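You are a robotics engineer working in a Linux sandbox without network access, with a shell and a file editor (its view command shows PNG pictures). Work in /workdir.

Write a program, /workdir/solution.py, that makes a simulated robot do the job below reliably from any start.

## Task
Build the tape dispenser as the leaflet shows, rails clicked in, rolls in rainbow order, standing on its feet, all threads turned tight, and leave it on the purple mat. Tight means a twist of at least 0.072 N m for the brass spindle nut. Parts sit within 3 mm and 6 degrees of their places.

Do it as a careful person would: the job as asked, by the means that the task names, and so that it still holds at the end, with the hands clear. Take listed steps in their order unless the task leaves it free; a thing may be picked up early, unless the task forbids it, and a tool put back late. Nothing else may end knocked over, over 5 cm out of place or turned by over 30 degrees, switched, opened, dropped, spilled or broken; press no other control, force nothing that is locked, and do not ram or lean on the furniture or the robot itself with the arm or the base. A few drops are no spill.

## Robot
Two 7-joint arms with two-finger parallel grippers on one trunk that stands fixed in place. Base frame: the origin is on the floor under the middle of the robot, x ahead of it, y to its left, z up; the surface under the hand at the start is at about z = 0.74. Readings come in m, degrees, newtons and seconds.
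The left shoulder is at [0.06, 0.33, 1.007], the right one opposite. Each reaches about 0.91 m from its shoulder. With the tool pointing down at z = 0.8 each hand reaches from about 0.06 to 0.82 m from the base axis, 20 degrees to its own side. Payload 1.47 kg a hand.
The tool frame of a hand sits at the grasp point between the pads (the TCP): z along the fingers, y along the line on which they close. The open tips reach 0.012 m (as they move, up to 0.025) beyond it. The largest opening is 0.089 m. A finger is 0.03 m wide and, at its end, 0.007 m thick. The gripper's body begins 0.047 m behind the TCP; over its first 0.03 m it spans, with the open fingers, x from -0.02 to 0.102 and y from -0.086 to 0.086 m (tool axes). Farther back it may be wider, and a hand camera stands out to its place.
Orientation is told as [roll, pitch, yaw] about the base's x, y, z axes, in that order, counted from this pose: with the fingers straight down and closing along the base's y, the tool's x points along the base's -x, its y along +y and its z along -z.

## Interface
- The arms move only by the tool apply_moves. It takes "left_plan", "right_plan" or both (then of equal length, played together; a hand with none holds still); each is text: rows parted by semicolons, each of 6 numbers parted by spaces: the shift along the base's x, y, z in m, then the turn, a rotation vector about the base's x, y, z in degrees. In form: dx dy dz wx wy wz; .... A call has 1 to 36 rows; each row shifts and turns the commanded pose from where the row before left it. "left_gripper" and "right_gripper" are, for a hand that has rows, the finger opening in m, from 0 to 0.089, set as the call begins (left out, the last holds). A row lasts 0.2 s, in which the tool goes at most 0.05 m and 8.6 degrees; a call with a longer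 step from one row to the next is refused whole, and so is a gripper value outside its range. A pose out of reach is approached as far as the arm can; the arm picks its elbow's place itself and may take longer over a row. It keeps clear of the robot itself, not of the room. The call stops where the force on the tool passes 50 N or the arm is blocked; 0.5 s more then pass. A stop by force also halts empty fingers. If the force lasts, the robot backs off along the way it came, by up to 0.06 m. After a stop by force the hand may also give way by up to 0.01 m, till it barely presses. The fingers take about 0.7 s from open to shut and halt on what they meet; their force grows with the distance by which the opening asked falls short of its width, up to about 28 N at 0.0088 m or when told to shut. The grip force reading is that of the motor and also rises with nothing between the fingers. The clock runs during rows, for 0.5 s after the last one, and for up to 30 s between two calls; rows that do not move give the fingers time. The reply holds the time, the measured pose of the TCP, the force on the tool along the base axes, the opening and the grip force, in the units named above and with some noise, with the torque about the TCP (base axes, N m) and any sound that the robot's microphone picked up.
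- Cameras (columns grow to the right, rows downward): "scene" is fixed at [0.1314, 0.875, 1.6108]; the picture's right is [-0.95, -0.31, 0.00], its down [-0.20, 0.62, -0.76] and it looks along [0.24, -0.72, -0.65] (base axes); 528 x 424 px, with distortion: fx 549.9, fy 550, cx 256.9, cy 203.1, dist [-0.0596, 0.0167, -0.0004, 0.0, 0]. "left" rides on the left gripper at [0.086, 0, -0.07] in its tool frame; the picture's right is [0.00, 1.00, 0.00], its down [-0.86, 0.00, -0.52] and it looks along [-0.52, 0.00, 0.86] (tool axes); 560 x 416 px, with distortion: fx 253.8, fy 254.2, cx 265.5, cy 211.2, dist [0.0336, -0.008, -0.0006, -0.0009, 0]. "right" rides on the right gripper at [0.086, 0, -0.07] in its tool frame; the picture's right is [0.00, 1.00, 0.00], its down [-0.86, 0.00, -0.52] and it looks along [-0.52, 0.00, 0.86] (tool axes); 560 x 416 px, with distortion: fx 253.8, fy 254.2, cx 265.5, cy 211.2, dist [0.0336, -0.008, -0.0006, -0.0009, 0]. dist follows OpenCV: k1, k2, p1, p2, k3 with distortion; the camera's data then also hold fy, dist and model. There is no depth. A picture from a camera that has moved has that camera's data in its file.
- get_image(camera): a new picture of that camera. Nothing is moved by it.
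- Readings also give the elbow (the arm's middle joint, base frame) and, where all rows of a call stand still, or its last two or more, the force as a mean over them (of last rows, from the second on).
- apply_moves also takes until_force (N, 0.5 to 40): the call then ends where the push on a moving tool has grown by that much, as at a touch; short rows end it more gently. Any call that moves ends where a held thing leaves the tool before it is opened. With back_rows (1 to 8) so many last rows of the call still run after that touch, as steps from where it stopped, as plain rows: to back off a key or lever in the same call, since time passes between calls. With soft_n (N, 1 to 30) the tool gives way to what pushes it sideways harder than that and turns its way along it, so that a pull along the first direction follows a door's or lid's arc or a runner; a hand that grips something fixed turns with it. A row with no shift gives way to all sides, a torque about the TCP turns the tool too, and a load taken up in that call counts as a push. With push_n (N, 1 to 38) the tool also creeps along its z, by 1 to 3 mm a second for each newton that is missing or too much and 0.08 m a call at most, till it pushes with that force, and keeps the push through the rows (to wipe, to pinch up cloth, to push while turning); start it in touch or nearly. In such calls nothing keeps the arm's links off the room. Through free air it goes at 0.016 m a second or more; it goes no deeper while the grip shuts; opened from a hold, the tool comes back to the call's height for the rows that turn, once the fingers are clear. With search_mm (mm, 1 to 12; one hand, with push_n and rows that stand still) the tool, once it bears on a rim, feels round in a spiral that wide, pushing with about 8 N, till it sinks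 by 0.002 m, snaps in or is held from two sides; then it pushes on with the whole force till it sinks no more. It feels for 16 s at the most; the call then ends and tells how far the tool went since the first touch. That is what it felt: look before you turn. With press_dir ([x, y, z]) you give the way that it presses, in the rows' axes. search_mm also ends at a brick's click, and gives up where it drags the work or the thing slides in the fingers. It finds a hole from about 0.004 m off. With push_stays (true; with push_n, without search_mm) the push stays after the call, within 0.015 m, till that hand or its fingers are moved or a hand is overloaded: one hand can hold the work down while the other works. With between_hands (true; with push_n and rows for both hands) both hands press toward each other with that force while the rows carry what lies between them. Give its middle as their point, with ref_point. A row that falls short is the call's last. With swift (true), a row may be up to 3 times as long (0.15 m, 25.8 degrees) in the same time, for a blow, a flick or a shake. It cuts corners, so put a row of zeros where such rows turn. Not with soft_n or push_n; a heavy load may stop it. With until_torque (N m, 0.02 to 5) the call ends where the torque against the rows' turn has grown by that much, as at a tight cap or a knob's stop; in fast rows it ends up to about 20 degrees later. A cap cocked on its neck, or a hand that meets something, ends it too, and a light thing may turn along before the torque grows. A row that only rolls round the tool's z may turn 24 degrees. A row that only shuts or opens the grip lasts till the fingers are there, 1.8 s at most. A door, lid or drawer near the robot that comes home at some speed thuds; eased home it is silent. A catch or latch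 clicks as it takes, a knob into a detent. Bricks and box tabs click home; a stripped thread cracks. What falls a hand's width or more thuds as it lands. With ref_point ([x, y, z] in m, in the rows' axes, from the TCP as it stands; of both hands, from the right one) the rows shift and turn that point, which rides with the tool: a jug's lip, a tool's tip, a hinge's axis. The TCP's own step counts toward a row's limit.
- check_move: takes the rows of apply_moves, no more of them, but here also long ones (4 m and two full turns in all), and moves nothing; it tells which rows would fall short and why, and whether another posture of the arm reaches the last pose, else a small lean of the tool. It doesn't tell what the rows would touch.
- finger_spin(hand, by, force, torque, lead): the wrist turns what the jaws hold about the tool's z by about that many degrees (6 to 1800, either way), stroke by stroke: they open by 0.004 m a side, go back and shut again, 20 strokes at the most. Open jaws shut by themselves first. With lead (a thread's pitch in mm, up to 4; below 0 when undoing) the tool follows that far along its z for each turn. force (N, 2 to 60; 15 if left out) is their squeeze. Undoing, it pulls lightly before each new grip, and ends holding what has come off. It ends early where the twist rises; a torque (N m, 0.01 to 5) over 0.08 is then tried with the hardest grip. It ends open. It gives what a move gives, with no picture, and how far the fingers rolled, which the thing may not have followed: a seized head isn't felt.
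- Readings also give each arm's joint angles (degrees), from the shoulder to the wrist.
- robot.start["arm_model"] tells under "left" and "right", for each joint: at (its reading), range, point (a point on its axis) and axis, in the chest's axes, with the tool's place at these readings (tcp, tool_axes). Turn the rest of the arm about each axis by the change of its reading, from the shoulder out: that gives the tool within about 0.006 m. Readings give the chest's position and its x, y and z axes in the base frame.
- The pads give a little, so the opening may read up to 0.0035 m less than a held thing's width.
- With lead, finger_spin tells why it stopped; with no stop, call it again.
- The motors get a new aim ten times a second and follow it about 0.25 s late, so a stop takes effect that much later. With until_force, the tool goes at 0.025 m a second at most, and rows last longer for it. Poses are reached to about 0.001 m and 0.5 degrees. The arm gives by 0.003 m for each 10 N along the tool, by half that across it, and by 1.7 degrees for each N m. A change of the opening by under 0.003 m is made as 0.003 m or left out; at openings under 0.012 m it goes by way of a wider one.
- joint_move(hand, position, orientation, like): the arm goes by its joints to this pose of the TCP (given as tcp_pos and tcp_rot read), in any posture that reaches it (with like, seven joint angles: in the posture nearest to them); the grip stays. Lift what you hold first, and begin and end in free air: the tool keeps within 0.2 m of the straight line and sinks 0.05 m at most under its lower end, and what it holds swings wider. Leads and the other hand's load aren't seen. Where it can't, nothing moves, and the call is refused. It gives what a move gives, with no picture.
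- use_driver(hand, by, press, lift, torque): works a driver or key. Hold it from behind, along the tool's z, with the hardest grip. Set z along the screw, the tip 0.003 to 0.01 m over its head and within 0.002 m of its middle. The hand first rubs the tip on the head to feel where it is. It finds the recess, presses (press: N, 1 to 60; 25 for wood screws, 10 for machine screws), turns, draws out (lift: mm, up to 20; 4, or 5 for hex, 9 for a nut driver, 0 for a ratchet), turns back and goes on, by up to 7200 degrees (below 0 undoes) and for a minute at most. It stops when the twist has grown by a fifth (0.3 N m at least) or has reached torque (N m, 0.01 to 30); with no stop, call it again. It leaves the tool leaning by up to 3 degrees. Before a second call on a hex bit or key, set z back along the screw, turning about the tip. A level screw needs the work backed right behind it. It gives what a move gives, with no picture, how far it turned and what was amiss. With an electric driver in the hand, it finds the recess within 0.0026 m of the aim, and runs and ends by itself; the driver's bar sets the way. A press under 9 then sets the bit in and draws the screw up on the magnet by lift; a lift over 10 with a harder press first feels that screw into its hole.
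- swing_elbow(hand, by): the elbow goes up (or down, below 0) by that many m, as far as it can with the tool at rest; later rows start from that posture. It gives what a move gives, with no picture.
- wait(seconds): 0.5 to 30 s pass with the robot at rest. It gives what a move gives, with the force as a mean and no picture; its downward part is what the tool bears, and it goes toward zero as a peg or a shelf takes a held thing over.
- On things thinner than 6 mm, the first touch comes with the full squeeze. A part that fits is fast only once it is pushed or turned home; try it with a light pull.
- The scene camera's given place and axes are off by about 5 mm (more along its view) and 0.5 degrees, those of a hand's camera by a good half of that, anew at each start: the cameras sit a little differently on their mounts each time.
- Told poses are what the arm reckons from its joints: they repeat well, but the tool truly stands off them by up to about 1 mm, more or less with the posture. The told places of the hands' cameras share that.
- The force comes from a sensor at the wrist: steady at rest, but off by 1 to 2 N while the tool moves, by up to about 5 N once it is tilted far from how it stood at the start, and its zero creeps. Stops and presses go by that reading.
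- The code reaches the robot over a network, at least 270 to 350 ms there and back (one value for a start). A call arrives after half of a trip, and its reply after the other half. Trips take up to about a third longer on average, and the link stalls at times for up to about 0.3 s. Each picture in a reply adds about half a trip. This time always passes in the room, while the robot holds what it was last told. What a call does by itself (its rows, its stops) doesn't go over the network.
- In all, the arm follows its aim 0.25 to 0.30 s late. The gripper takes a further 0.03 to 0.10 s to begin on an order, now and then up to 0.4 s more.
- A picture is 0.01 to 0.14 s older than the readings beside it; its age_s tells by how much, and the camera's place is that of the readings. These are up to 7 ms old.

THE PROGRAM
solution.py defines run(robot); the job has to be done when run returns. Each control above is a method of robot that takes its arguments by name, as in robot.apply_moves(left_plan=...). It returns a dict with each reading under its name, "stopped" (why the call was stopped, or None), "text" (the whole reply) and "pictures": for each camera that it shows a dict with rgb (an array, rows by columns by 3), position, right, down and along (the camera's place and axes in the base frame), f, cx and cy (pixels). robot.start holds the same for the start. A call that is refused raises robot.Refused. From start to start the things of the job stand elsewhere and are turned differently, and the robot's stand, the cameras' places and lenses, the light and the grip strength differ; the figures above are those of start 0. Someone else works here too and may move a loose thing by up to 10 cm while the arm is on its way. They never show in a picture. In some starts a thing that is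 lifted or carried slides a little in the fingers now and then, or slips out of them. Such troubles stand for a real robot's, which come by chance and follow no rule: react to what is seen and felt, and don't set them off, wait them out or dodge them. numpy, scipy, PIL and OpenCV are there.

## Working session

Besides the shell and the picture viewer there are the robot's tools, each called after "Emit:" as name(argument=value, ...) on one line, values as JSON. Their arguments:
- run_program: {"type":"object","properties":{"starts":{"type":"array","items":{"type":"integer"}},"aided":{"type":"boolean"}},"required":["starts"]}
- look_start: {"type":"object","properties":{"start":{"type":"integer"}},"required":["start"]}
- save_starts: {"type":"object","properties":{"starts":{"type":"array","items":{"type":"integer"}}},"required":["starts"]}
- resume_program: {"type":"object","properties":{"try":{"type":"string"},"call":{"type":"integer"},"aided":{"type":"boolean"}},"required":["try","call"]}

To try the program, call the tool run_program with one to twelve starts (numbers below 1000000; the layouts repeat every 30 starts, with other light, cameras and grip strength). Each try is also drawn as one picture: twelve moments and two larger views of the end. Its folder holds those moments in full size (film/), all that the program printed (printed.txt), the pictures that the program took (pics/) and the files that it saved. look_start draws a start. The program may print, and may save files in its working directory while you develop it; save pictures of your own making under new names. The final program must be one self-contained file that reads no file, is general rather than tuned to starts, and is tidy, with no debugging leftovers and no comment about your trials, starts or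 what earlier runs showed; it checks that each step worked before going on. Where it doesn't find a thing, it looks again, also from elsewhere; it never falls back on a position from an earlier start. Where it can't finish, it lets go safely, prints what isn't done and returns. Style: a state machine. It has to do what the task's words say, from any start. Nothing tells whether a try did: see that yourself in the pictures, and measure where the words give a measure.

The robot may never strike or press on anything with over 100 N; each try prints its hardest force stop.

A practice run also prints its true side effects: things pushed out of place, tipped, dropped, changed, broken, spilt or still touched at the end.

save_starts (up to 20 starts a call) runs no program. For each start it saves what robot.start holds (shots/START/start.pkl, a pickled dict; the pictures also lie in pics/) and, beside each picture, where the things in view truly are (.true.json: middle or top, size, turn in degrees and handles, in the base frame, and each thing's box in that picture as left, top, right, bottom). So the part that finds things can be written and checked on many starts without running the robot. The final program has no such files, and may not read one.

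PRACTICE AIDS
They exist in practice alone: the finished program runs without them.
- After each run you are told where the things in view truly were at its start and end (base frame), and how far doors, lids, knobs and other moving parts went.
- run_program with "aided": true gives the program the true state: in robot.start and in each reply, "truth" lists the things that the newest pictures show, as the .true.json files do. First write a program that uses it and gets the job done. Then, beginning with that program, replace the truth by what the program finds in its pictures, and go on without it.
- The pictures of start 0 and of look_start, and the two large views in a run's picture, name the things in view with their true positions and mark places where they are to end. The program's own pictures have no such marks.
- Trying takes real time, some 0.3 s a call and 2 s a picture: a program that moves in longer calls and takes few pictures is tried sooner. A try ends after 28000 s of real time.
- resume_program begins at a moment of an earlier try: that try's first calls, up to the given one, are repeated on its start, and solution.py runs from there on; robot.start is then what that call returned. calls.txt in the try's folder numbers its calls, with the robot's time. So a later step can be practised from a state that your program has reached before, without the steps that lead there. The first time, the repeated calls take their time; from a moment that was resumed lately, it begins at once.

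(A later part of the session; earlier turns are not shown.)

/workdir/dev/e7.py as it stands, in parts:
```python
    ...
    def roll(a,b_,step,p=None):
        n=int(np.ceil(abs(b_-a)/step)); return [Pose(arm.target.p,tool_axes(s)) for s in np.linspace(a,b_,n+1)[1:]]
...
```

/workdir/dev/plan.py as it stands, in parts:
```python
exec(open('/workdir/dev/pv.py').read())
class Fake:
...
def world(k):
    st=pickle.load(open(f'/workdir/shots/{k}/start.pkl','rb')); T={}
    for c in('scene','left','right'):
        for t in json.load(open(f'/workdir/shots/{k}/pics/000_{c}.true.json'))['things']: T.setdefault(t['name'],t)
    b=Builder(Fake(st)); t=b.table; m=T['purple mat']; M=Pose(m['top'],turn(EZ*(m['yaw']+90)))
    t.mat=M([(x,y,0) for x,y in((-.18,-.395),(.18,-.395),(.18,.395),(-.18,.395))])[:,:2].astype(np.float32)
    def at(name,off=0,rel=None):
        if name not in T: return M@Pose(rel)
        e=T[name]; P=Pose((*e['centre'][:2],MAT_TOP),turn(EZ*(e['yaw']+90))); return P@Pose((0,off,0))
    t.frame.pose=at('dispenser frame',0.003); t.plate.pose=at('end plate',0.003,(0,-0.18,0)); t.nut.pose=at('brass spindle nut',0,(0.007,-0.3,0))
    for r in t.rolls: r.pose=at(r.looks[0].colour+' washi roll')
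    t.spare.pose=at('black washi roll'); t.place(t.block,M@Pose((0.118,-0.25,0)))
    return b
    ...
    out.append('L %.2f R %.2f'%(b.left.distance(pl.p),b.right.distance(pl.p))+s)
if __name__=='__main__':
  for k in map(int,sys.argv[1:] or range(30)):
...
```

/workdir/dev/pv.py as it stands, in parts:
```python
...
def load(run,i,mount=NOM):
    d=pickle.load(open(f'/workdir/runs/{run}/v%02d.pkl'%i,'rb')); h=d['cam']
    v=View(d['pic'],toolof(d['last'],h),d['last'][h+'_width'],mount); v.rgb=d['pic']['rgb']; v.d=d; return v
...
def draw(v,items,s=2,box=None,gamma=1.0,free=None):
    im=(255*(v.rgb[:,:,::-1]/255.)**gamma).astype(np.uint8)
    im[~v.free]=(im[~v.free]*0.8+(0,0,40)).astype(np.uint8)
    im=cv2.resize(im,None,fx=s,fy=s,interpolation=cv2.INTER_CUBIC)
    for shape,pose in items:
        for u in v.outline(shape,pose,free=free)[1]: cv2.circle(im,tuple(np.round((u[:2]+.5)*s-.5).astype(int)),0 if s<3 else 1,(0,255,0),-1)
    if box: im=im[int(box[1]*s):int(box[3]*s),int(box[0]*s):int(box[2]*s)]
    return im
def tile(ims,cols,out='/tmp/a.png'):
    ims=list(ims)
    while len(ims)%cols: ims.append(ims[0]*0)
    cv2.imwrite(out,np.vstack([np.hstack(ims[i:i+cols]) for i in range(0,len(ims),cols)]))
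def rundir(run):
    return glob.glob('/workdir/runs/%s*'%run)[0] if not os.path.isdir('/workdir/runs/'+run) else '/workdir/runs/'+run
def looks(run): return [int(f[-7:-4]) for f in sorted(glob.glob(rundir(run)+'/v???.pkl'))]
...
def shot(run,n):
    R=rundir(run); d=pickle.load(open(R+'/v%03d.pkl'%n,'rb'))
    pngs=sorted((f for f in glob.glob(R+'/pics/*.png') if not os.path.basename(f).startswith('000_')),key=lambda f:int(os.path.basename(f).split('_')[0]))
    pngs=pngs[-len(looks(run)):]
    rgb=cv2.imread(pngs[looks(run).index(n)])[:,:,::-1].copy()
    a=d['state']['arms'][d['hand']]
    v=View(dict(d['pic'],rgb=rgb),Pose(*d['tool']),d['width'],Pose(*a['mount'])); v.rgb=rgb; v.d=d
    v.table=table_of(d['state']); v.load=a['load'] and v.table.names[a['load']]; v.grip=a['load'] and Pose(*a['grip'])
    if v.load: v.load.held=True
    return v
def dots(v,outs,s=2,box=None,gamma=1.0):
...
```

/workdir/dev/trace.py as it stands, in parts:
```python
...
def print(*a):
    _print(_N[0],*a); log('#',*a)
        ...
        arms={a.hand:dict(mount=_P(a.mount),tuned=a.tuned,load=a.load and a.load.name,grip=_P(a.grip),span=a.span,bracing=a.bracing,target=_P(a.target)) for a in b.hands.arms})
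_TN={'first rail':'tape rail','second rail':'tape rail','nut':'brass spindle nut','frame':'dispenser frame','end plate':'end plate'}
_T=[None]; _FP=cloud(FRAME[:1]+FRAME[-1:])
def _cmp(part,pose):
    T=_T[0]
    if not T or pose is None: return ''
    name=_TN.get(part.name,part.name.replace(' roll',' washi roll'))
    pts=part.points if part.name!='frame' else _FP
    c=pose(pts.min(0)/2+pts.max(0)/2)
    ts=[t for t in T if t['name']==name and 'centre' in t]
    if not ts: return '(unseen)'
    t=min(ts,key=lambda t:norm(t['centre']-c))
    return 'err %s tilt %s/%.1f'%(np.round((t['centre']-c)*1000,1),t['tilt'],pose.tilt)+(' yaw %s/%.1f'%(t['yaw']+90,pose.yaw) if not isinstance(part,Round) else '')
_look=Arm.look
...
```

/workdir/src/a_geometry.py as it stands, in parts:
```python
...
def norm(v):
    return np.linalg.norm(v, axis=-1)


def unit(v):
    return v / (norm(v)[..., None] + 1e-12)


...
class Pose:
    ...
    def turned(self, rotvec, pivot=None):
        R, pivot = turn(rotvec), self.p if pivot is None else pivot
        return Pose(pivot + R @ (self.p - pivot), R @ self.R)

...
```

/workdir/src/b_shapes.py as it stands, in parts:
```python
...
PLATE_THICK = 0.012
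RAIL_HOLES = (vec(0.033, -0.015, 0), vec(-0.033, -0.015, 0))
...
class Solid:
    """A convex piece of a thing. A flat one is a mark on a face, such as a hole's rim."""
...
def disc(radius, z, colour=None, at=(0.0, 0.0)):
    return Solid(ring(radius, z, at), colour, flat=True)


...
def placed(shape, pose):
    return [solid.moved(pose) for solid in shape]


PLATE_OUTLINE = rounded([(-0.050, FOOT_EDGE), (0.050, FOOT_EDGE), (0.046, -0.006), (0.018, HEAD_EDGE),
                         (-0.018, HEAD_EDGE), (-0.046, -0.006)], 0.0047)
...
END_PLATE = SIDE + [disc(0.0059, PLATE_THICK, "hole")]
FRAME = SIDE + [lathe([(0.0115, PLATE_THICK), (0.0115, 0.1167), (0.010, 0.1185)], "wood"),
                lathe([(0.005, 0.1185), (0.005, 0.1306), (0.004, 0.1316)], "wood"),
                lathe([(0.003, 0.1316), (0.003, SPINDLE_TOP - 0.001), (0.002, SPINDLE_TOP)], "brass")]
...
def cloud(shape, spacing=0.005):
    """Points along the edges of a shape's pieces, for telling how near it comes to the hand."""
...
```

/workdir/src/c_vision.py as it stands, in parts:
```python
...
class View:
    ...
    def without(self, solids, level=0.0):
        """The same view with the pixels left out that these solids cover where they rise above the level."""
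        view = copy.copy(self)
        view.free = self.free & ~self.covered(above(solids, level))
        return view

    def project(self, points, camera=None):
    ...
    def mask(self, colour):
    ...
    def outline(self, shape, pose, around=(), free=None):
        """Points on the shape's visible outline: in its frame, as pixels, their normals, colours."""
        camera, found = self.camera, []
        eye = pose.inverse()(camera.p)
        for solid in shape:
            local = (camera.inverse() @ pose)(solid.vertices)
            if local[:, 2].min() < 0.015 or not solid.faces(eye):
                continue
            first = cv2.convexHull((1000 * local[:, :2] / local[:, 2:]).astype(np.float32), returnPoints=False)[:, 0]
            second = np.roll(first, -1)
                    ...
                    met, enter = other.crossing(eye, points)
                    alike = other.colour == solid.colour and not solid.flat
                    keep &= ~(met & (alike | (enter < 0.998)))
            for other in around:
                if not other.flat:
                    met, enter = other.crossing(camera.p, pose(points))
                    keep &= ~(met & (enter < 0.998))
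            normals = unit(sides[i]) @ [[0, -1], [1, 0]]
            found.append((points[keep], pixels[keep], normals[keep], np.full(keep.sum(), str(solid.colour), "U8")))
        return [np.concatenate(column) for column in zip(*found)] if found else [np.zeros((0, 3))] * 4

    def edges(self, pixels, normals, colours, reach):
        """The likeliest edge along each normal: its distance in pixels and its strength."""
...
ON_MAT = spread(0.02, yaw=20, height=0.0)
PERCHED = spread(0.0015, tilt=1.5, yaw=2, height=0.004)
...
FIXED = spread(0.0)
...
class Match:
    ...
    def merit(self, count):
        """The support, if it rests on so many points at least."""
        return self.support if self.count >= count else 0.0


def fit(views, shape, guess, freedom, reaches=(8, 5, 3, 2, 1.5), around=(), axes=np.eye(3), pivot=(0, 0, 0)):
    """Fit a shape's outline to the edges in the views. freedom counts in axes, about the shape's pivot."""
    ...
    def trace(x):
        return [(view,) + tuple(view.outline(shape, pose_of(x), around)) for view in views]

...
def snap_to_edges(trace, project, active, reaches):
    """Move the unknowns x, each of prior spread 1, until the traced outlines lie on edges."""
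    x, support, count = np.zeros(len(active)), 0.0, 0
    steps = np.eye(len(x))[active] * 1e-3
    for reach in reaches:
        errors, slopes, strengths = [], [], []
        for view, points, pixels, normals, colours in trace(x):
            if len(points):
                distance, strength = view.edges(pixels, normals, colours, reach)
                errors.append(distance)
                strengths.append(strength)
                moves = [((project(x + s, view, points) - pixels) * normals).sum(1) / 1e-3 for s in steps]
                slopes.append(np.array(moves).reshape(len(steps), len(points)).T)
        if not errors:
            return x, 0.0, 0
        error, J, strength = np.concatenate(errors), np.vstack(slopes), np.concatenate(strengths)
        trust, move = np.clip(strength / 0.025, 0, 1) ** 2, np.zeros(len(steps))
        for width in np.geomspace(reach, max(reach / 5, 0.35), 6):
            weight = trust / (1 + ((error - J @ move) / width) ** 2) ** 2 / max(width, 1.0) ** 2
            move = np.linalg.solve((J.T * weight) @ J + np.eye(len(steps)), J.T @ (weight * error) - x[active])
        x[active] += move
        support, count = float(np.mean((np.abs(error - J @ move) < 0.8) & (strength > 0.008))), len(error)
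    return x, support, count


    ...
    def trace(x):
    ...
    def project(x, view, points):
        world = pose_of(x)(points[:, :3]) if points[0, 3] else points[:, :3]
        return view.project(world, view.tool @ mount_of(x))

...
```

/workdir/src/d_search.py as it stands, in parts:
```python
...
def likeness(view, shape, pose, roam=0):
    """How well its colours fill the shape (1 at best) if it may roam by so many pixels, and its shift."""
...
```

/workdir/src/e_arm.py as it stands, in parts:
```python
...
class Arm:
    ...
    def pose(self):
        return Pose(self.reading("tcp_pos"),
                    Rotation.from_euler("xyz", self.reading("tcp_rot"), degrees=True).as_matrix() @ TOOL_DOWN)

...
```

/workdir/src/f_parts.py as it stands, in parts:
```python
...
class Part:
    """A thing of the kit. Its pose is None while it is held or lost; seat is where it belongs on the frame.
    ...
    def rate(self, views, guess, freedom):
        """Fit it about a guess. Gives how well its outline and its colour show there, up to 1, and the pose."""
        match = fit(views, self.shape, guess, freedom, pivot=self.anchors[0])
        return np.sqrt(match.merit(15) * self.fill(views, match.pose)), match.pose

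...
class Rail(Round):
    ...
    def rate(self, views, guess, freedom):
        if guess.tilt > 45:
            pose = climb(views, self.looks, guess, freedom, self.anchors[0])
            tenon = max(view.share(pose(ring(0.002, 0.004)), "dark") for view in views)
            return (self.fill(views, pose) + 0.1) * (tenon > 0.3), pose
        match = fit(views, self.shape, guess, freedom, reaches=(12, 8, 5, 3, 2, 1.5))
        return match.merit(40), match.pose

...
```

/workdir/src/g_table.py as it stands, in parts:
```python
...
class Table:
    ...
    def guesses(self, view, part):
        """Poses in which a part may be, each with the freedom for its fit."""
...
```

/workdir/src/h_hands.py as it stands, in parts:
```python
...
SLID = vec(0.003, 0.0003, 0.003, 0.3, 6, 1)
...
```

View /tmp/a.png

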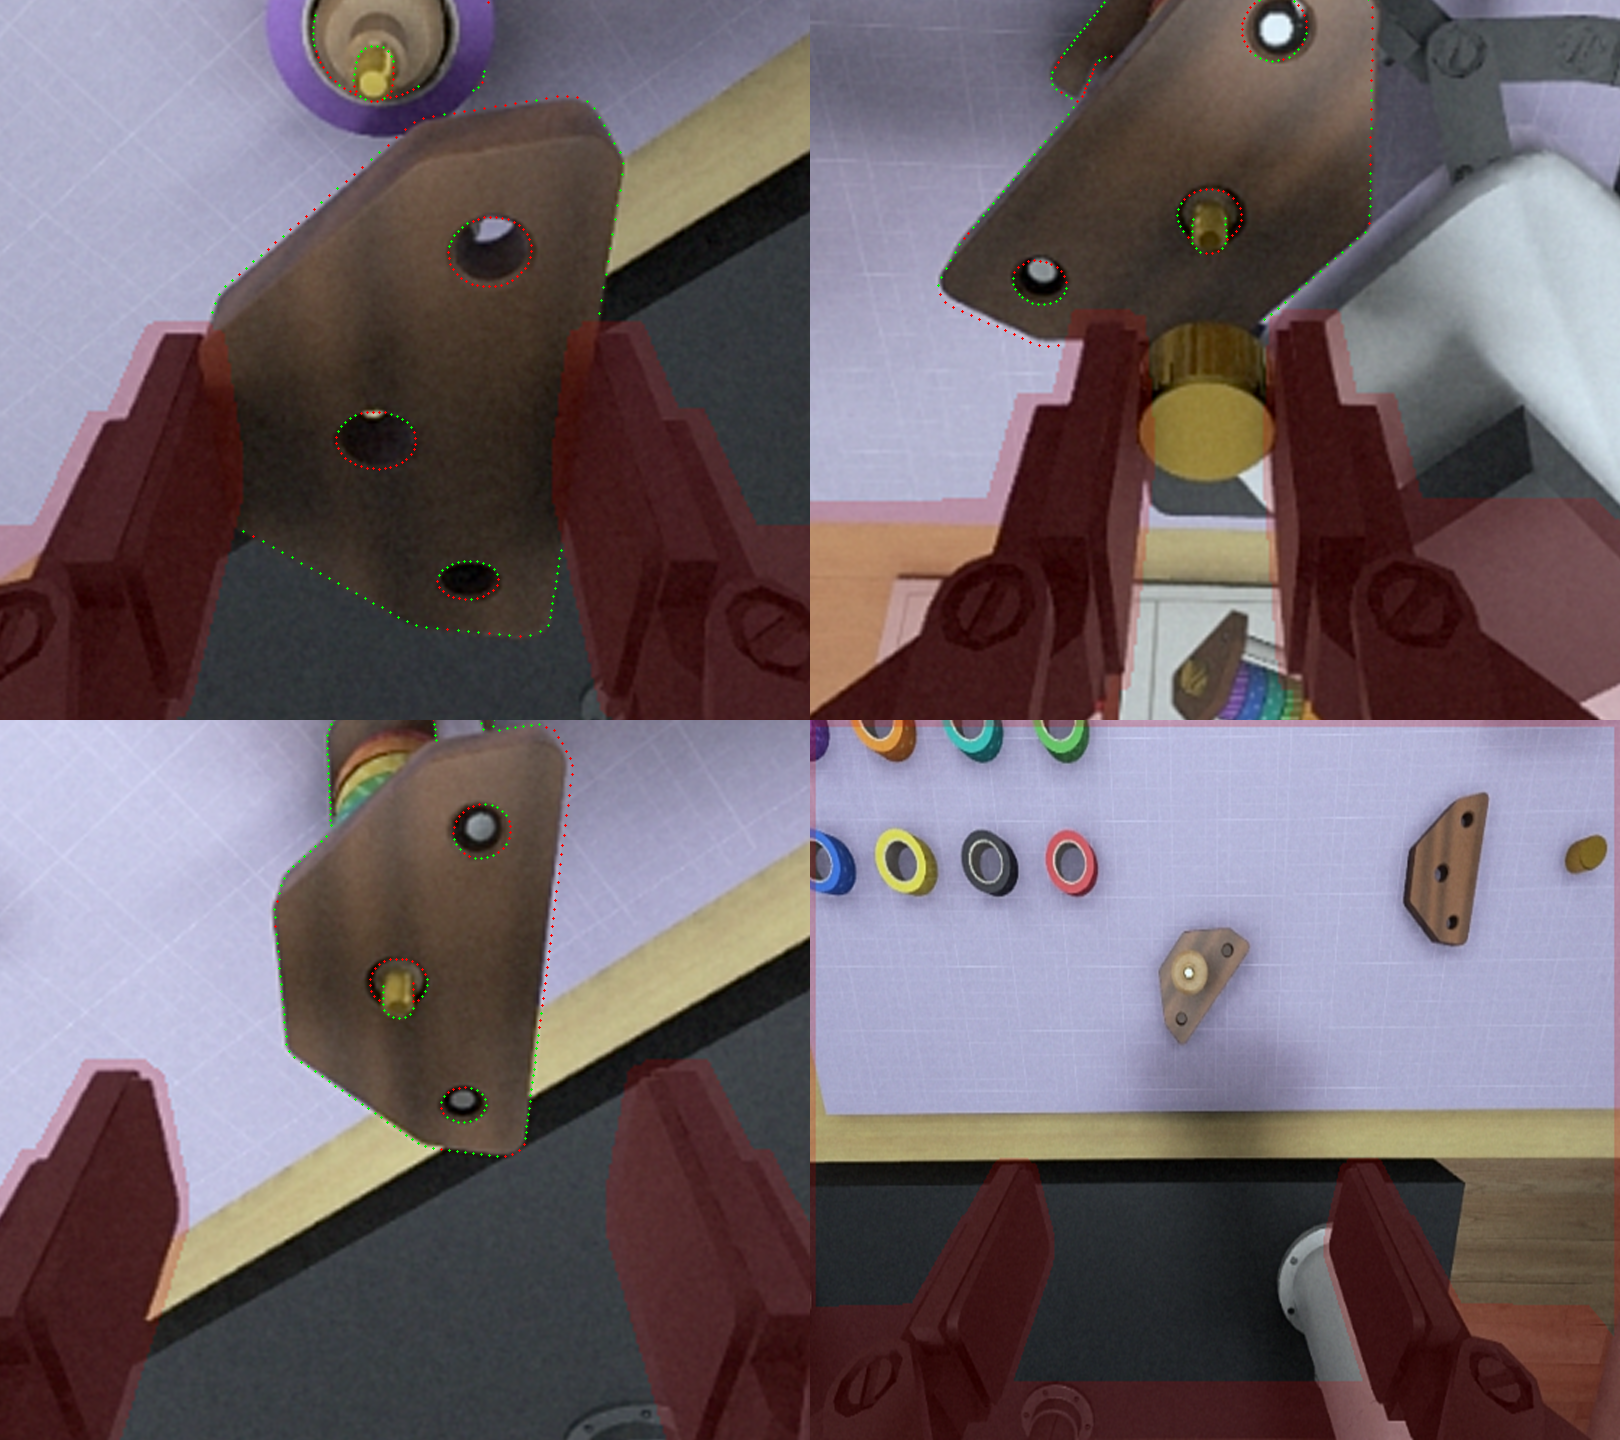

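```bash
cd /workdir && python - <<'P'
import re
s=open('src/c_vision.py').read()
s=s.replace('''        """Points on the shape's visible outline: in its frame, as pixels, their normals, colours."""''','''        """Points on the shape's visible outline: in its frame, as pixels, their normals, colours and tolerances."""''')
s=s.replace('''            found.append((points[keep], pixels[keep], normals[keep], np.full(keep.sum(), str(solid.colour), "U8")))
        return [np.concatenate(column) for column in zip(*found)] if found else [np.zeros((0, 3))] * 4
''','''            colours = np.full(len(points), str(solid.colour), "U8")
            tolerances = np.maximum(0.8, 0.0005 * self.focal[0] / norm(points - eye))
            found.append([column[keep] for column in (points, pixels, normals, colours, tolerances)])
        return [np.concatenate(column) for column in zip(*found)] if found else [np.zeros((0, 3))] * 5
''')
s=s.replace('''        errors, slopes, strengths = [], [], []
        for view, points, pixels, normals, colours in trace(x):
            if len(points):
                distance, strength = view.edges(pixels, normals, colours, reach)
                errors.append(distance)
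                strengths.append(strength)
                moves = [((project(x + s, view, points) - pixels) * normals).sum(1) / 1e-3 for s in steps]
                slopes.append(np.array(moves).reshape(len(steps), len(points)).T)
        if not errors:
            return x, 0.0, 0
        error, J, strength = np.concatenate(errors), np.vstack(slopes), np.concatenate(strengths)
''','''        found = []
        for view, points, pixels, normals, colours, tolerances in trace(x):
            if len(points):
                moves = [((project(x + s, view, points) - pixels) * normals).sum(1) / 1e-3 for s in steps]
                slopes = np.reshape(moves, (len(steps), len(points))).T
                found.append((*view.edges(pixels, normals, colours, reach), slopes, tolerances))
        if not found:
            return x, 0.0, 0
        error, strength, J, tolerance = (np.concatenate(column) for column in zip(*found))
''')
s=s.replace("(np.abs(error - J @ move) < 0.8)","(np.abs(error - J @ move) < tolerance)")
open('src/c_vision.py','w').write(s)
P
cat > /tmp/u2.py <<'P'
exec(open('/workdir/dev/pv.py').read())
TN={'first rail':'tape rail','second rail':'tape rail','nut':'brass spindle nut','frame':'dispenser frame','end plate':'end plate'}
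FP=cloud(FRAME[:1]+FRAME[-1:])
def cmp(v,part,pose):
    T=v.d['truth']
    if not T or pose is None: return ''
    name=TN.get(part.name,part.name.replace(' roll',' washi roll'))
    pts=part.points if part.name!='frame' else FP
    c=pose(pts.min(0)/2+pts.max(0)/2)
    ts=[t for t in T if t['name']==name and 'centre' in t]
    if not ts: return '(unseen)'
    t=min(ts,key=lambda t:norm(t['centre']-c))
    return 'err %s tilt %s/%.1f'%(np.round((t['centre']-c)*1000,1),t['tilt'],pose.tilt)+(' yaw %s/%.1f'%(t['yaw']+90,pose.yaw) if not isinstance(part,Round) else '')
def gauge(v,tag):
    part,guess,closing=v.load,v.tool@v.grip,v.tool.R[:,1]
    o=dict(axes=np.c_[np.cross(closing,guess.axis),closing,guess.axis],pivot=part.pivot)
    best=fit([v],part.shape,guess,part.slack,**o)
    sl=max((fit([v],part.shape,guess.turned(closing*a,guess(part.pivot)),SLID,reaches=(14,8,5,3,2,1.5),**o) for a in(0,-10,10)),key=lambda m:m.merit(20))
    f=v.table.frame; m,p=v.table.rate([v.without(placed(part.shape,best.pose))],f,f.pose,ON_MAT)
    print(tag,part.name,'pre',cmp(v,part,guess)[:22],'| %.2f'%best.support,cmp(v,part,best.pose),'| %.2f'%sl.support,cmp(v,part,sl.pose),'| frame %.2f'%m,cmp(v,f,p)[:22])
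if __name__=='__main__' and len(sys.argv)>1:
  for R in sys.argv[2:]:
    for n in looks(R):
        d=pickle.load(open(rundir(R)+'/v%03d.pkl'%n,'rb')); l=d['state']['arms'][d['hand']]['load']
        if l and (sys.argv[1]=='all' or l in sys.argv[1]): gauge(shot(R,n),R[3:]+' %d'%n)
P
python /tmp/u2.py "end plate,nut,blue roll" 021_start1 018_start6 018_start15
```

```text
_start1 167 blue roll pre err [ 0.6 -0.5  3.9] t | 0.74 err [ 1.2 -0.6  1.7] tilt 0/0.5 | 1.00 err [-0.5  0.3 -0.1] tilt 0/0.1 | frame 0.89 err [ 0.   0.6 -0.5] t
_start1 206 end plate pre err [ 0.3  0.4 -0.2] t | 0.68 err [ 0.6  0.2 -0.2] tilt 0/0.1 yaw -40.0/-39.7 | 0.82 err [1.1 0.2 0.9] tilt 0/1.6 yaw -40.0/-40.2 | frame 0.78 err [-0.3  0.4 -0.5] t
_start1 237 nut pre err [-0.9  0.4  0.2] t | 1.00 err [-0.8  0.4  0.3] tilt 0/0.1 | 1.00 err [-1.4  0.4  0.8] tilt 0/1.1 | frame 0.75 err [-1.   0.  -0.5] t
_start6 144 blue roll pre err [-0.1  0.1  0.2] t | 0.97 err [-0.   0.1 -0.3] tilt 0/0.5 | 0.97 err [-0.3  0.1 -0.5] tilt 0/0.8 | frame 0.87 err [ 0.4  0.6 -0.5] t
_start6 180 end plate pre err [-0.5  0.  -0.6] t | 0.68 err [-0.4  0.1 -0.5] tilt 0/0.2 yaw -2.0/-2.4 | 0.80 err [-0.2  0.3  0.3] tilt 0/1.3 yaw -2.0/-2.7 | frame 0.80 err [-0.3  0.  -0.5] t
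_start6 211 nut pre err [-0.4 -0.4 -0.4] t | 0.90 err [-0.5 -0.3 -0.6] tilt 0/0.2 | 0.94 err [-1.2 -0.3  0.1] tilt 0/1.2 | frame 0.72 err [-0.4 -0.9 -0.5] t
_start15 175 blue roll pre err [-0.3 -0.5  0.2] t | 0.90 err [-0.5 -0.3 -0.3] tilt 0/0.4 | 0.96 err [-0.3 -0.5  0.1] tilt 0/1.7 | frame 0.89 err [-0.2  0.5 -0.2] t
_start15 208 end plate pre err [-0.3 -0.1 -0.3] t | 0.72 err [ 0.1 -0.4 -0.2] tilt 0/0.0 yaw -35.0/-34.7 | 0.72 err [ 0.4 -0.4  0.5] tilt 0/0.8 yaw -35.0/-34.9 | frame 0.81 err [ 0.   0.1 -0.2] t
_start15 263 nut pre err [-0.2 -0.3  0. ] t | 1.00 err [-0.3 -0.2 -0. ] tilt 0/0.1 | 1.00 err [-0.6  0.   0.4] tilt 0/0.4 | frame 0.73 err [ 0.1 -0.5 -0.2] t
```

```bash
cd /workdir && cat > /tmp/u3.py <<'P'
exec(open('/tmp/u2.py').read())
def cham(c,rr=0.0047):
    inner=np.array([p for p in PLATE_OUTLINE]); 
    n=unit(np.roll(PLATE_OUTLINE,-1,0)-np.roll(PLATE_OUTLINE,1,0))@[[0,-1],[1,0]]
    e1=unit(np.roll(PLATE_OUTLINE,-1,0)-PLATE_OUTLINE); e0=unit(PLATE_OUTLINE-np.roll(PLATE_OUTLINE,1,0)); n=unit(e0+e1)@[[0,-1],[1,0]]
    return lambda g: Solid(np.vstack([np.c_[PLATE_OUTLINE+n*(g-d),np.full(len(n),z)] for d,z in((c,0),(0,c+1e-6),(0,PLATE_THICK-c-1e-6),(c,PLATE_THICK))]),'wood')
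V=[]
for R,ns in(('021_start1',(200,206,219)),('018_start6',(174,180,193)),('018_start15',(202,208))):
    for n in ns:
        if n in looks(R): V.append((R,n,shot(R,n)))
for c,g in((0,0),(0.0005,0),(0.001,0),(0.0015,0),(0.001,0.0002),(0.0015,0.0002),(0,-0.0002)):
    shape=[cham(c)(g)]+END_PLATE[1:]; out=[]
    for R,n,v in V:
        t=v.table
        if v.load: guess=v.tool@v.grip; cl=v.tool.R[:,1]; m=fit([v],shape,guess,Part.slack,axes=np.c_[np.cross(cl,guess.axis),cl,guess.axis],pivot=t.plate.pivot)
        elif t.plate.pose and t.plate.pose.p[2]<0.8: m=fit([v],shape,t.plate.pose,ON_MAT)
        else: m=fit([v],shape,t.frame.pose@t.plate.seat,PERCHED)
        o=v.outline(shape,m.pose); d,s=v.edges(o[1],o[2],o[3],1.5); w=o[3]=='wood'
        out.append('%.2f/%.2f(%.2f,%.2f)'%(np.mean((abs(d)<o[4])[w]&(s[w]>.008)),np.mean((abs(d)<o[4])[~w]&(s[~w]>.008)),np.median(d[w]),np.median(abs(d[w]))))
    print(c,g,*out)
print([(R,n) for R,n,v in V])
ims=[]
for R,n,v in V:
    if v.load:
        im=draw(v,[],4,(180,140,370,360),0.6); ims.append(im)
tile(ims,3)
P
python /tmp/u3.py
```

```text
0 0 0.99/0.64(-0.10,0.13) 0.99/0.35(-0.04,0.09) 0.98/0.45(-0.02,0.09) 0.99/0.65(0.07,0.11) 0.99/0.33(0.00,0.08) 0.97/0.49(-0.01,0.09) 0.99/0.67(-0.11,0.14) 0.98/0.44(-0.05,0.14)
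0.0005 0 0.99/0.62(0.11,0.14) 0.99/0.47(0.02,0.08) 0.97/0.51(-0.01,0.08) 0.82/0.79(0.15,0.20) 1.00/0.41(0.04,0.08) 0.98/0.57(0.00,0.09) 0.97/0.67(0.15,0.21) 0.98/0.49(-0.00,0.11)
0.001 0 0.77/0.69(0.14,0.22) 0.98/0.47(0.09,0.16) 0.97/0.50(0.00,0.09) 0.67/0.85(0.12,0.29) 0.99/0.42(0.13,0.18) 0.99/0.54(-0.00,0.10) 0.73/0.73(0.22,0.31) 0.98/0.49(0.06,0.15)
0.0015 0 0.65/0.79(0.02,0.24) 0.72/0.52(0.06,0.24) 0.97/0.51(0.02,0.11) 0.64/0.89(0.04,0.40) 0.80/0.49(0.21,0.28) 0.96/0.61(0.00,0.10) 0.65/0.85(0.03,0.40) 0.94/0.55(0.14,0.24)
0.001 0.0002 0.95/0.60(0.06,0.14) 0.99/0.41(0.01,0.14) 0.98/0.51(-0.02,0.09) 0.79/0.77(0.09,0.16) 1.00/0.44(0.05,0.13) 0.98/0.57(-0.02,0.10) 0.95/0.65(0.10,0.18) 0.97/0.49(-0.00,0.16)
0.0015 0.0002 0.75/0.67(0.03,0.18) 0.94/0.47(0.08,0.19) 0.97/0.47(0.00,0.11) 0.73/0.85(-0.02,0.20) 0.94/0.39(0.09,0.17) 0.98/0.55(-0.01,0.12) 0.75/0.71(0.12,0.22) 0.98/0.47(0.06,0.18)
0 -0.0002 1.00/0.65(0.18,0.21) 0.99/0.47(0.03,0.10) 0.98/0.53(-0.01,0.09) 0.87/0.83(0.22,0.26) 1.00/0.37(0.05,0.12) 0.97/0.55(0.00,0.09) 0.96/0.68(0.17,0.19) 0.98/0.47(0.00,0.12)
[('021_start1', 200), ('021_start1', 206), ('021_start1', 219), ('018_start6', 174), ('018_start6', 180), ('018_start6', 193), ('018_start15', 202), ('018_start15', 208)]
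```

View /tmp/a.png

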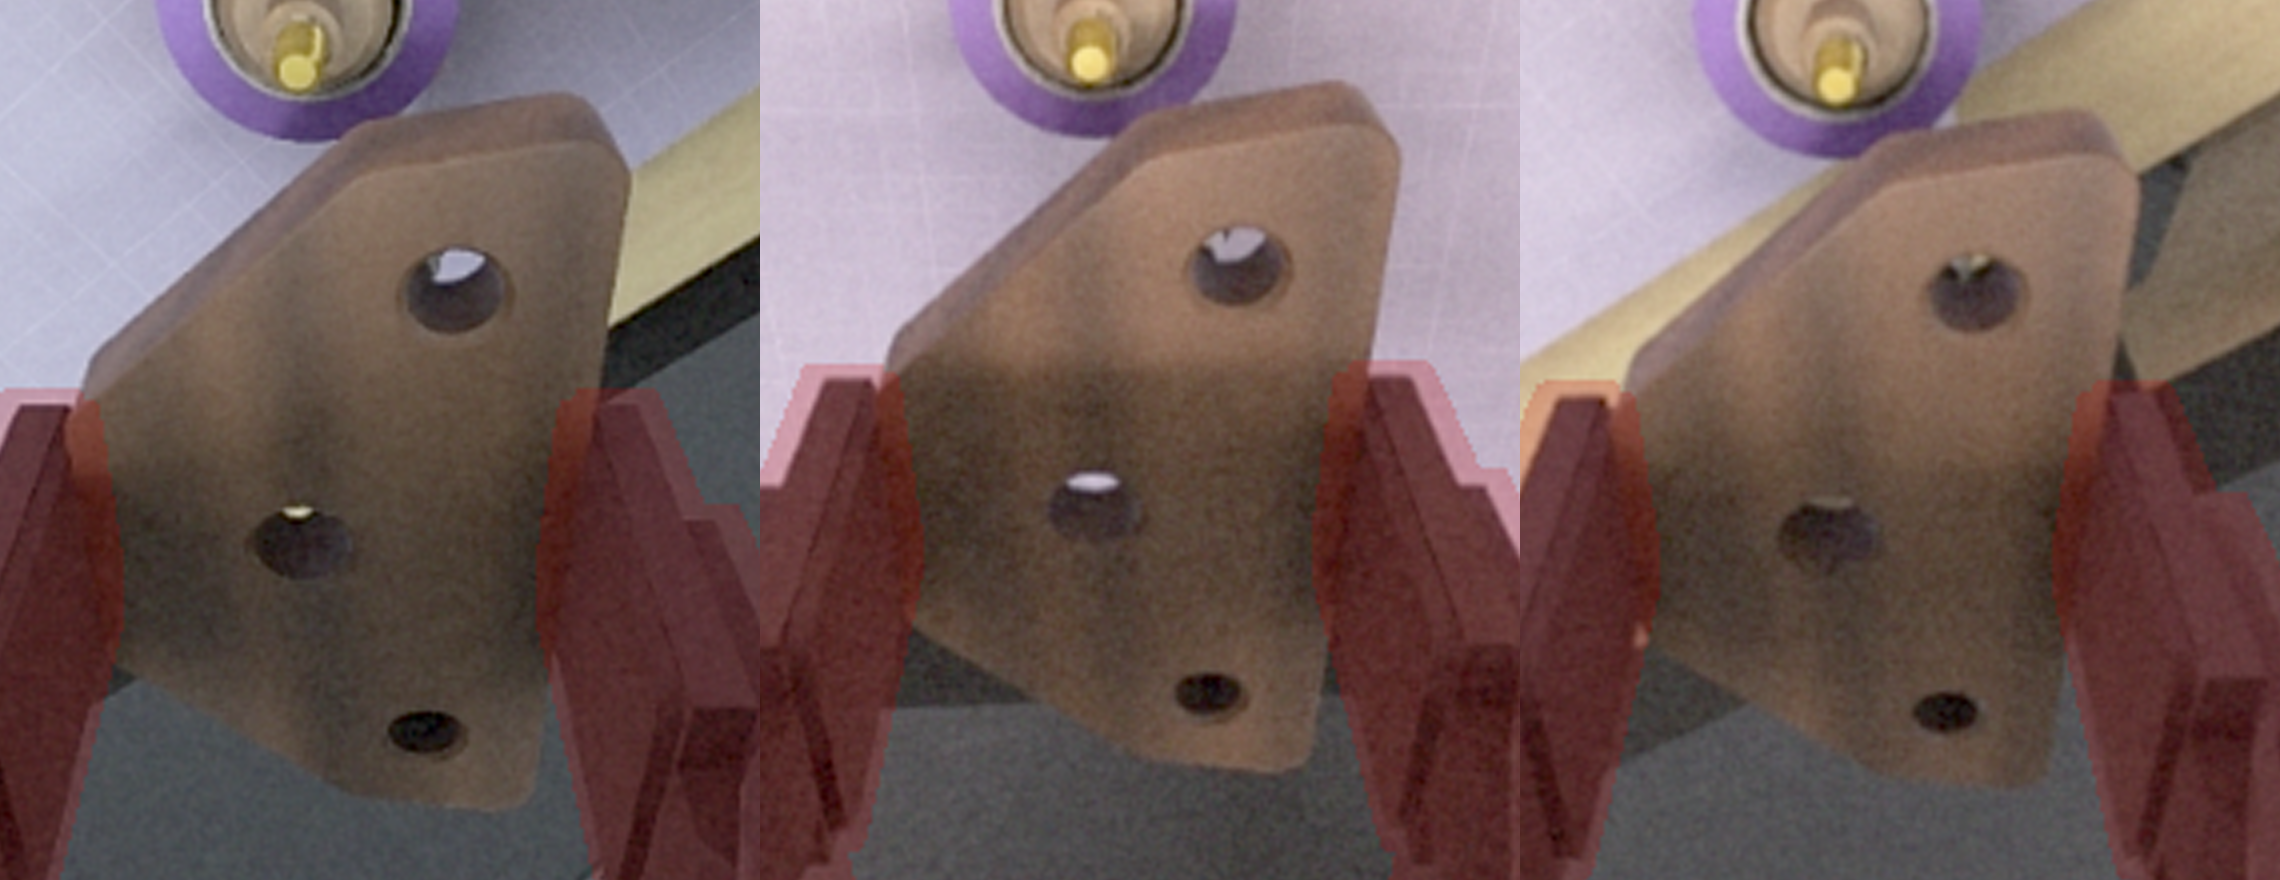

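```bash
cd /workdir && cat > /tmp/u4.py <<'P'
exec(open('/tmp/u2.py').read())
V=[]
for R,ns in(('021_start1',(198,200,206,219)),('018_start6',(174,180,193)),('018_start15',(202,208))):
    for n in ns:
        if n in looks(R): V.append((R,n,shot(R,n)))
P=[]
shape=END_PLATE[:1]
for R,n,v in V:
    t=v.table
    if v.load: guess=v.tool@v.grip; cl=v.tool.R[:,1]; m=fit([v],shape,guess,Part.slack,axes=np.c_[np.cross(cl,guess.axis),cl,guess.axis],pivot=t.plate.pivot)
    elif t.plate.pose and t.plate.pose.p[2]<0.8: m=fit([v],shape,t.plate.pose,ON_MAT)
    else: m=fit([v],shape,t.frame.pose@t.plate.seat,PERCHED)
    P.append(m.pose); print(R,n,m.support,cmp(v,t.plate,m.pose))
for name,ats,rs in(('rail',RAIL_HOLES,(4.2,4.4,4.6,4.8,5.0,5.2)),('mid',[(0,0)],(5.0,5.2,5.4,5.6,5.9))):
  for z in(0,0.5,1.0):
    for r in rs:
        sh=[disc(r/1000,PLATE_THICK-z/1000,'hole',a) for a in ats]; out=[]
        for (R,n,v),p in zip(V,P):
            o=v.outline(sh,p); d,s=v.edges(o[1],o[2],o[3],1.5); out.append(np.mean((abs(d)<o[4]*0.6)&(s>.008)))
        print(name,z,r,np.round(out,2),'%.2f'%np.mean(out))
P
python /tmp/u4.py
```

```text
021_start1 198 1.0 err [1.  0.6 0. ] tilt 0/0.0 yaw 0.0/0.1
021_start1 200 0.9866666666666667 err [0.7 0.5 0. ] tilt 0/0.0 yaw 0.0/0.2
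021_start1 206 0.9906542056074766 err [ 0.6  0.2 -0.2] tilt 0/0.1 yaw -40.0/-39.7
021_start1 219 0.9866666666666667 err [ 0.6 -0.1  0.7] tilt 0/0.2 yaw -39.0/-39.1
018_start6 174 0.9933333333333333 err [ 0.2 -0.4  0. ] tilt 0/0.0 yaw -2.0/-2.4
018_start6 180 0.9906542056074766 err [-0.4  0.1 -0.5] tilt 0/0.2 yaw -2.0/-2.4
018_start6 193 0.9733333333333334 err [ 0.2 -0.3 -0. ] tilt 0/0.3 yaw -2.0/-2.1
018_start15 202 0.9866666666666667 err [-0.1 -0.8  0. ] tilt 0/0.0 yaw 0.0/-0.2
018_start15 208 0.981651376146789 err [ 0.1 -0.4 -0.2] tilt 0/0.1 yaw -35.0/-34.7
rail 0 4.2 [0.   0.43 0.55 0.2  0.29 0.52 0.28 0.26 0.58] 0.34
rail 0 4.4 [0.07 0.43 0.34 0.23 0.35 0.34 0.24 0.27 0.32] 0.29
rail 0 4.6 [0.21 0.25 0.12 0.13 0.35 0.18 0.37 0.22 0.22] 0.23
rail 0 4.8 [0.45 0.1  0.11 0.04 0.19 0.05 0.24 0.12 0.16] 0.16
rail 0 5.0 [0.62 0.04 0.11 0.1  0.18 0.12 0.3  0.16 0.2 ] 0.20
rail 0 5.2 [0.73 0.3  0.18 0.38 0.31 0.24 0.29 0.5  0.21] 0.35
rail 0.5 4.2 [0.   0.34 0.6  0.15 0.1  0.4  0.02 0.09 0.48] 0.24
rail 0.5 4.4 [0.   0.52 0.66 0.21 0.26 0.64 0.19 0.23 0.81] 0.39
rail 0.5 4.6 [0.14 0.58 0.64 0.24 0.47 0.69 0.47 0.37 0.64] 0.47
rail 0.5 4.8 [0.55 0.56 0.33 0.3  0.5  0.39 0.53 0.5  0.42] 0.45
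rail 0.5 5.0 [0.59 0.23 0.17 0.29 0.34 0.22 0.43 0.38 0.25] 0.32
rail 0.5 5.2 [0.79 0.24 0.15 0.46 0.27 0.13 0.37 0.46 0.11] 0.33
rail 1.0 4.2 [0.   0.07 0.32 0.   0.12 0.22 0.03 0.07 0.38] 0.13
rail 1.0 4.4 [0.   0.41 0.48 0.36 0.26 0.52 0.22 0.18 0.56] 0.33
rail 1.0 4.6 [0.21 0.65 0.5  0.42 0.42 0.53 0.47 0.41 0.53] 0.46
rail 1.0 4.8 [0.39 0.68 0.41 0.43 0.46 0.53 0.56 0.5  0.44] 0.49
rail 1.0 5.0 [0.5  0.4  0.21 0.38 0.4  0.27 0.55 0.58 0.28] 0.40
rail 1.0 5.2 [0.88 0.46 0.24 0.3  0.42 0.21 0.39 0.42 0.32] 0.41
mid 0 5.0 [0.   0.44 0.43 0.   0.33 0.59 0.   0.38 0.38] 0.28
mid 0 5.2 [0.   0.27 0.28 0.   0.4  0.4  0.   0.36 0.27] 0.22
mid 0 5.4 [0.06 0.15 0.18 0.   0.35 0.32 0.   0.23 0.23] 0.17
mid 0 5.6 [0.28 0.14 0.15 0.   0.26 0.09 0.   0.07 0.22] 0.13
mid 0 5.9 [0.63 0.2  0.14 0.   0.34 0.09 0.   0.31 0.12] 0.20
mid 0.5 5.0 [0.   0.28 0.53 0.   0.17 0.41 0.   0.25 0.38] 0.22
mid 0.5 5.2 [0.   0.42 0.53 0.   0.4  0.5  0.   0.44 0.33] 0.29
mid 0.5 5.4 [0.06 0.59 0.45 0.   0.58 0.39 0.   0.54 0.32] 0.33
mid 0.5 5.6 [0.17 0.46 0.12 0.   0.59 0.38 0.   0.56 0.16] 0.27
mid 0.5 5.9 [0.58 0.47 0.25 0.   0.39 0.12 0.   0.45 0.18] 0.27
mid 1.0 5.0 [0.   0.   0.23 0.   0.12 0.03 0.   0.   0.28] 0.07
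mid 1.0 5.2 [0.   0.35 0.31 0.   0.2  0.33 0.   0.44 0.33] 0.22
mid 1.0 5.4 [0.   0.78 0.52 0.   0.69 0.45 0.   0.69 0.29] 0.38
mid 1.0 5.6 [0.11 0.82 0.56 0.   0.81 0.44 0.   0.78 0.28] 0.42
mid 1.0 5.9 [0.42 0.5  0.42 0.19 0.61 0.29 0.11 0.45 0.15] 0.35
```

```bash
cd /workdir && cat > /tmp/u5.py <<'P'
exec(open('/tmp/u2.py').read())
v=shot('021_start1',24); t=v.table; f=t.frame
print(f.pose,f.stray,f.last_seen.p)
for g,fr in t.guesses(v,f):
    m,p=f.rate([v],g,fr); print(g.p,g.yaw,m,cmp(v,f,p),fit([v],f.telltale,p,FIXED,reaches=(2,)).merit(6))
print(likeness(v,f.looks,f.last_seen,3))
m,p=f.rate([v],f.last_seen,ON_MAT); print(m,cmp(v,f,p),fit([v],f.telltale,p,FIXED,reaches=(2,)).merit(6))
u=v.project(p.p).astype(int)
box=(u[0]-50,u[1]-50,u[0]+50,u[1]+50)
a=draw(v,[],6,box); b=dots(v,[v.outline(f.firm,p)],6,box)
mk=cv2.resize((v.mask('wood')*255).astype(np.uint8)[box[1]:box[3],box[0]:box[2]],(600,600),interpolation=0)
print(np.round(v.hue[u[1]-30:u[1]+30:6,u[0]-20:u[0]+30:6]),np.round(v.saturation[u[1]-30:u[1]+30:6,u[0]-20:u[0]+30:6],2))
tile([a,b,np.dstack([mk]*3)],3)
P
python /tmp/u5.py
```

```text
None False [ 0.3504 -0.1691  0.7514]
[ 0.352  -0.1706  0.752 ] -40.00000000000002 0.948905109489051 err [-2.6  0.1 -0.5] tilt 0/0.0 yaw -40.0/-39.8 0.475
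[ 0.3444 -0.1673  0.752 ] -19.999999999999993 0.39416058394160586 err [ 1.7 -4.2 -0.5] tilt 0/0.0 yaw -40.0/-25.4 0.175
[ 0.4203 -0.3842  0.752 ] 0.0 0.6763485477178424 err [-70.6 214.7  -0.5] tilt 0/0.0 yaw -40.0/-0.1 0.1732283464566929
[ 0.427  -0.3883  0.752 ] -19.999999999999993 0.34782608695652173 err [-77.5 215.2  -0.5] tilt 0/0.0 yaw -40.0/-18.2 0.26153846153846155
(0.8981780409812927, array([ 2, -2]))
0.948905109489051 err [-2.6  0.3  0.1] tilt 0/0.1 yaw -40.0/-39.8 0.4
[[277. 276. 276. 274. 277. 278. 276. 277. 276.]
 [276. 274. 277. 316. 331. 335. 349.   1. 335.]
 [274. 275. 356.  12.  13.  13.  13.  12.  12.]
 [274. 326.  16.  23.  18.  12.  13.  12.  13.]
 [288.  12.  27.  27.  28.  21.  11.  10.  16.]
 [  6.  21.  28.   6.  29.  26.  12.  14.   9.]
 [  3.  16.  26.  28.  27.  23.  13.  14. 279.]
 [351.  10.  19.  25.  23.  12.  13. 296. 275.]
 [323.  13.  13.  11.  12.  13. 316. 277. 277.]
 [298.  13.  14.  12.  13. 345. 276. 279. 276.]] [[0.17 0.16 0.17 0.18 0.18 0.18 0.17 0.18 0.18]
 [0.17 0.17 0.18 0.16 0.18 0.17 0.2  0.22 0.18]
 [0.16 0.18 0.19 0.3  0.26 0.26 0.31 0.26 0.24]
 [0.18 0.16 0.32 0.41 0.32 0.28 0.27 0.24 0.32]
 [0.15 0.28 0.38 0.4  0.34 0.35 0.25 0.27 0.34]
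 [0.21 0.35 0.38 0.06 0.38 0.37 0.28 0.32 0.29]
 [0.23 0.3  0.37 0.39 0.33 0.37 0.33 0.34 0.19]
 [0.19 0.22 0.35 0.44 0.36 0.27 0.34 0.16 0.19]
 [0.16 0.3  0.29 0.26 0.23 0.32 0.17 0.19 0.18]
 [0.16 0.31 0.28 0.24 0.28 0.2  0.2  0.19 0.18]]
```

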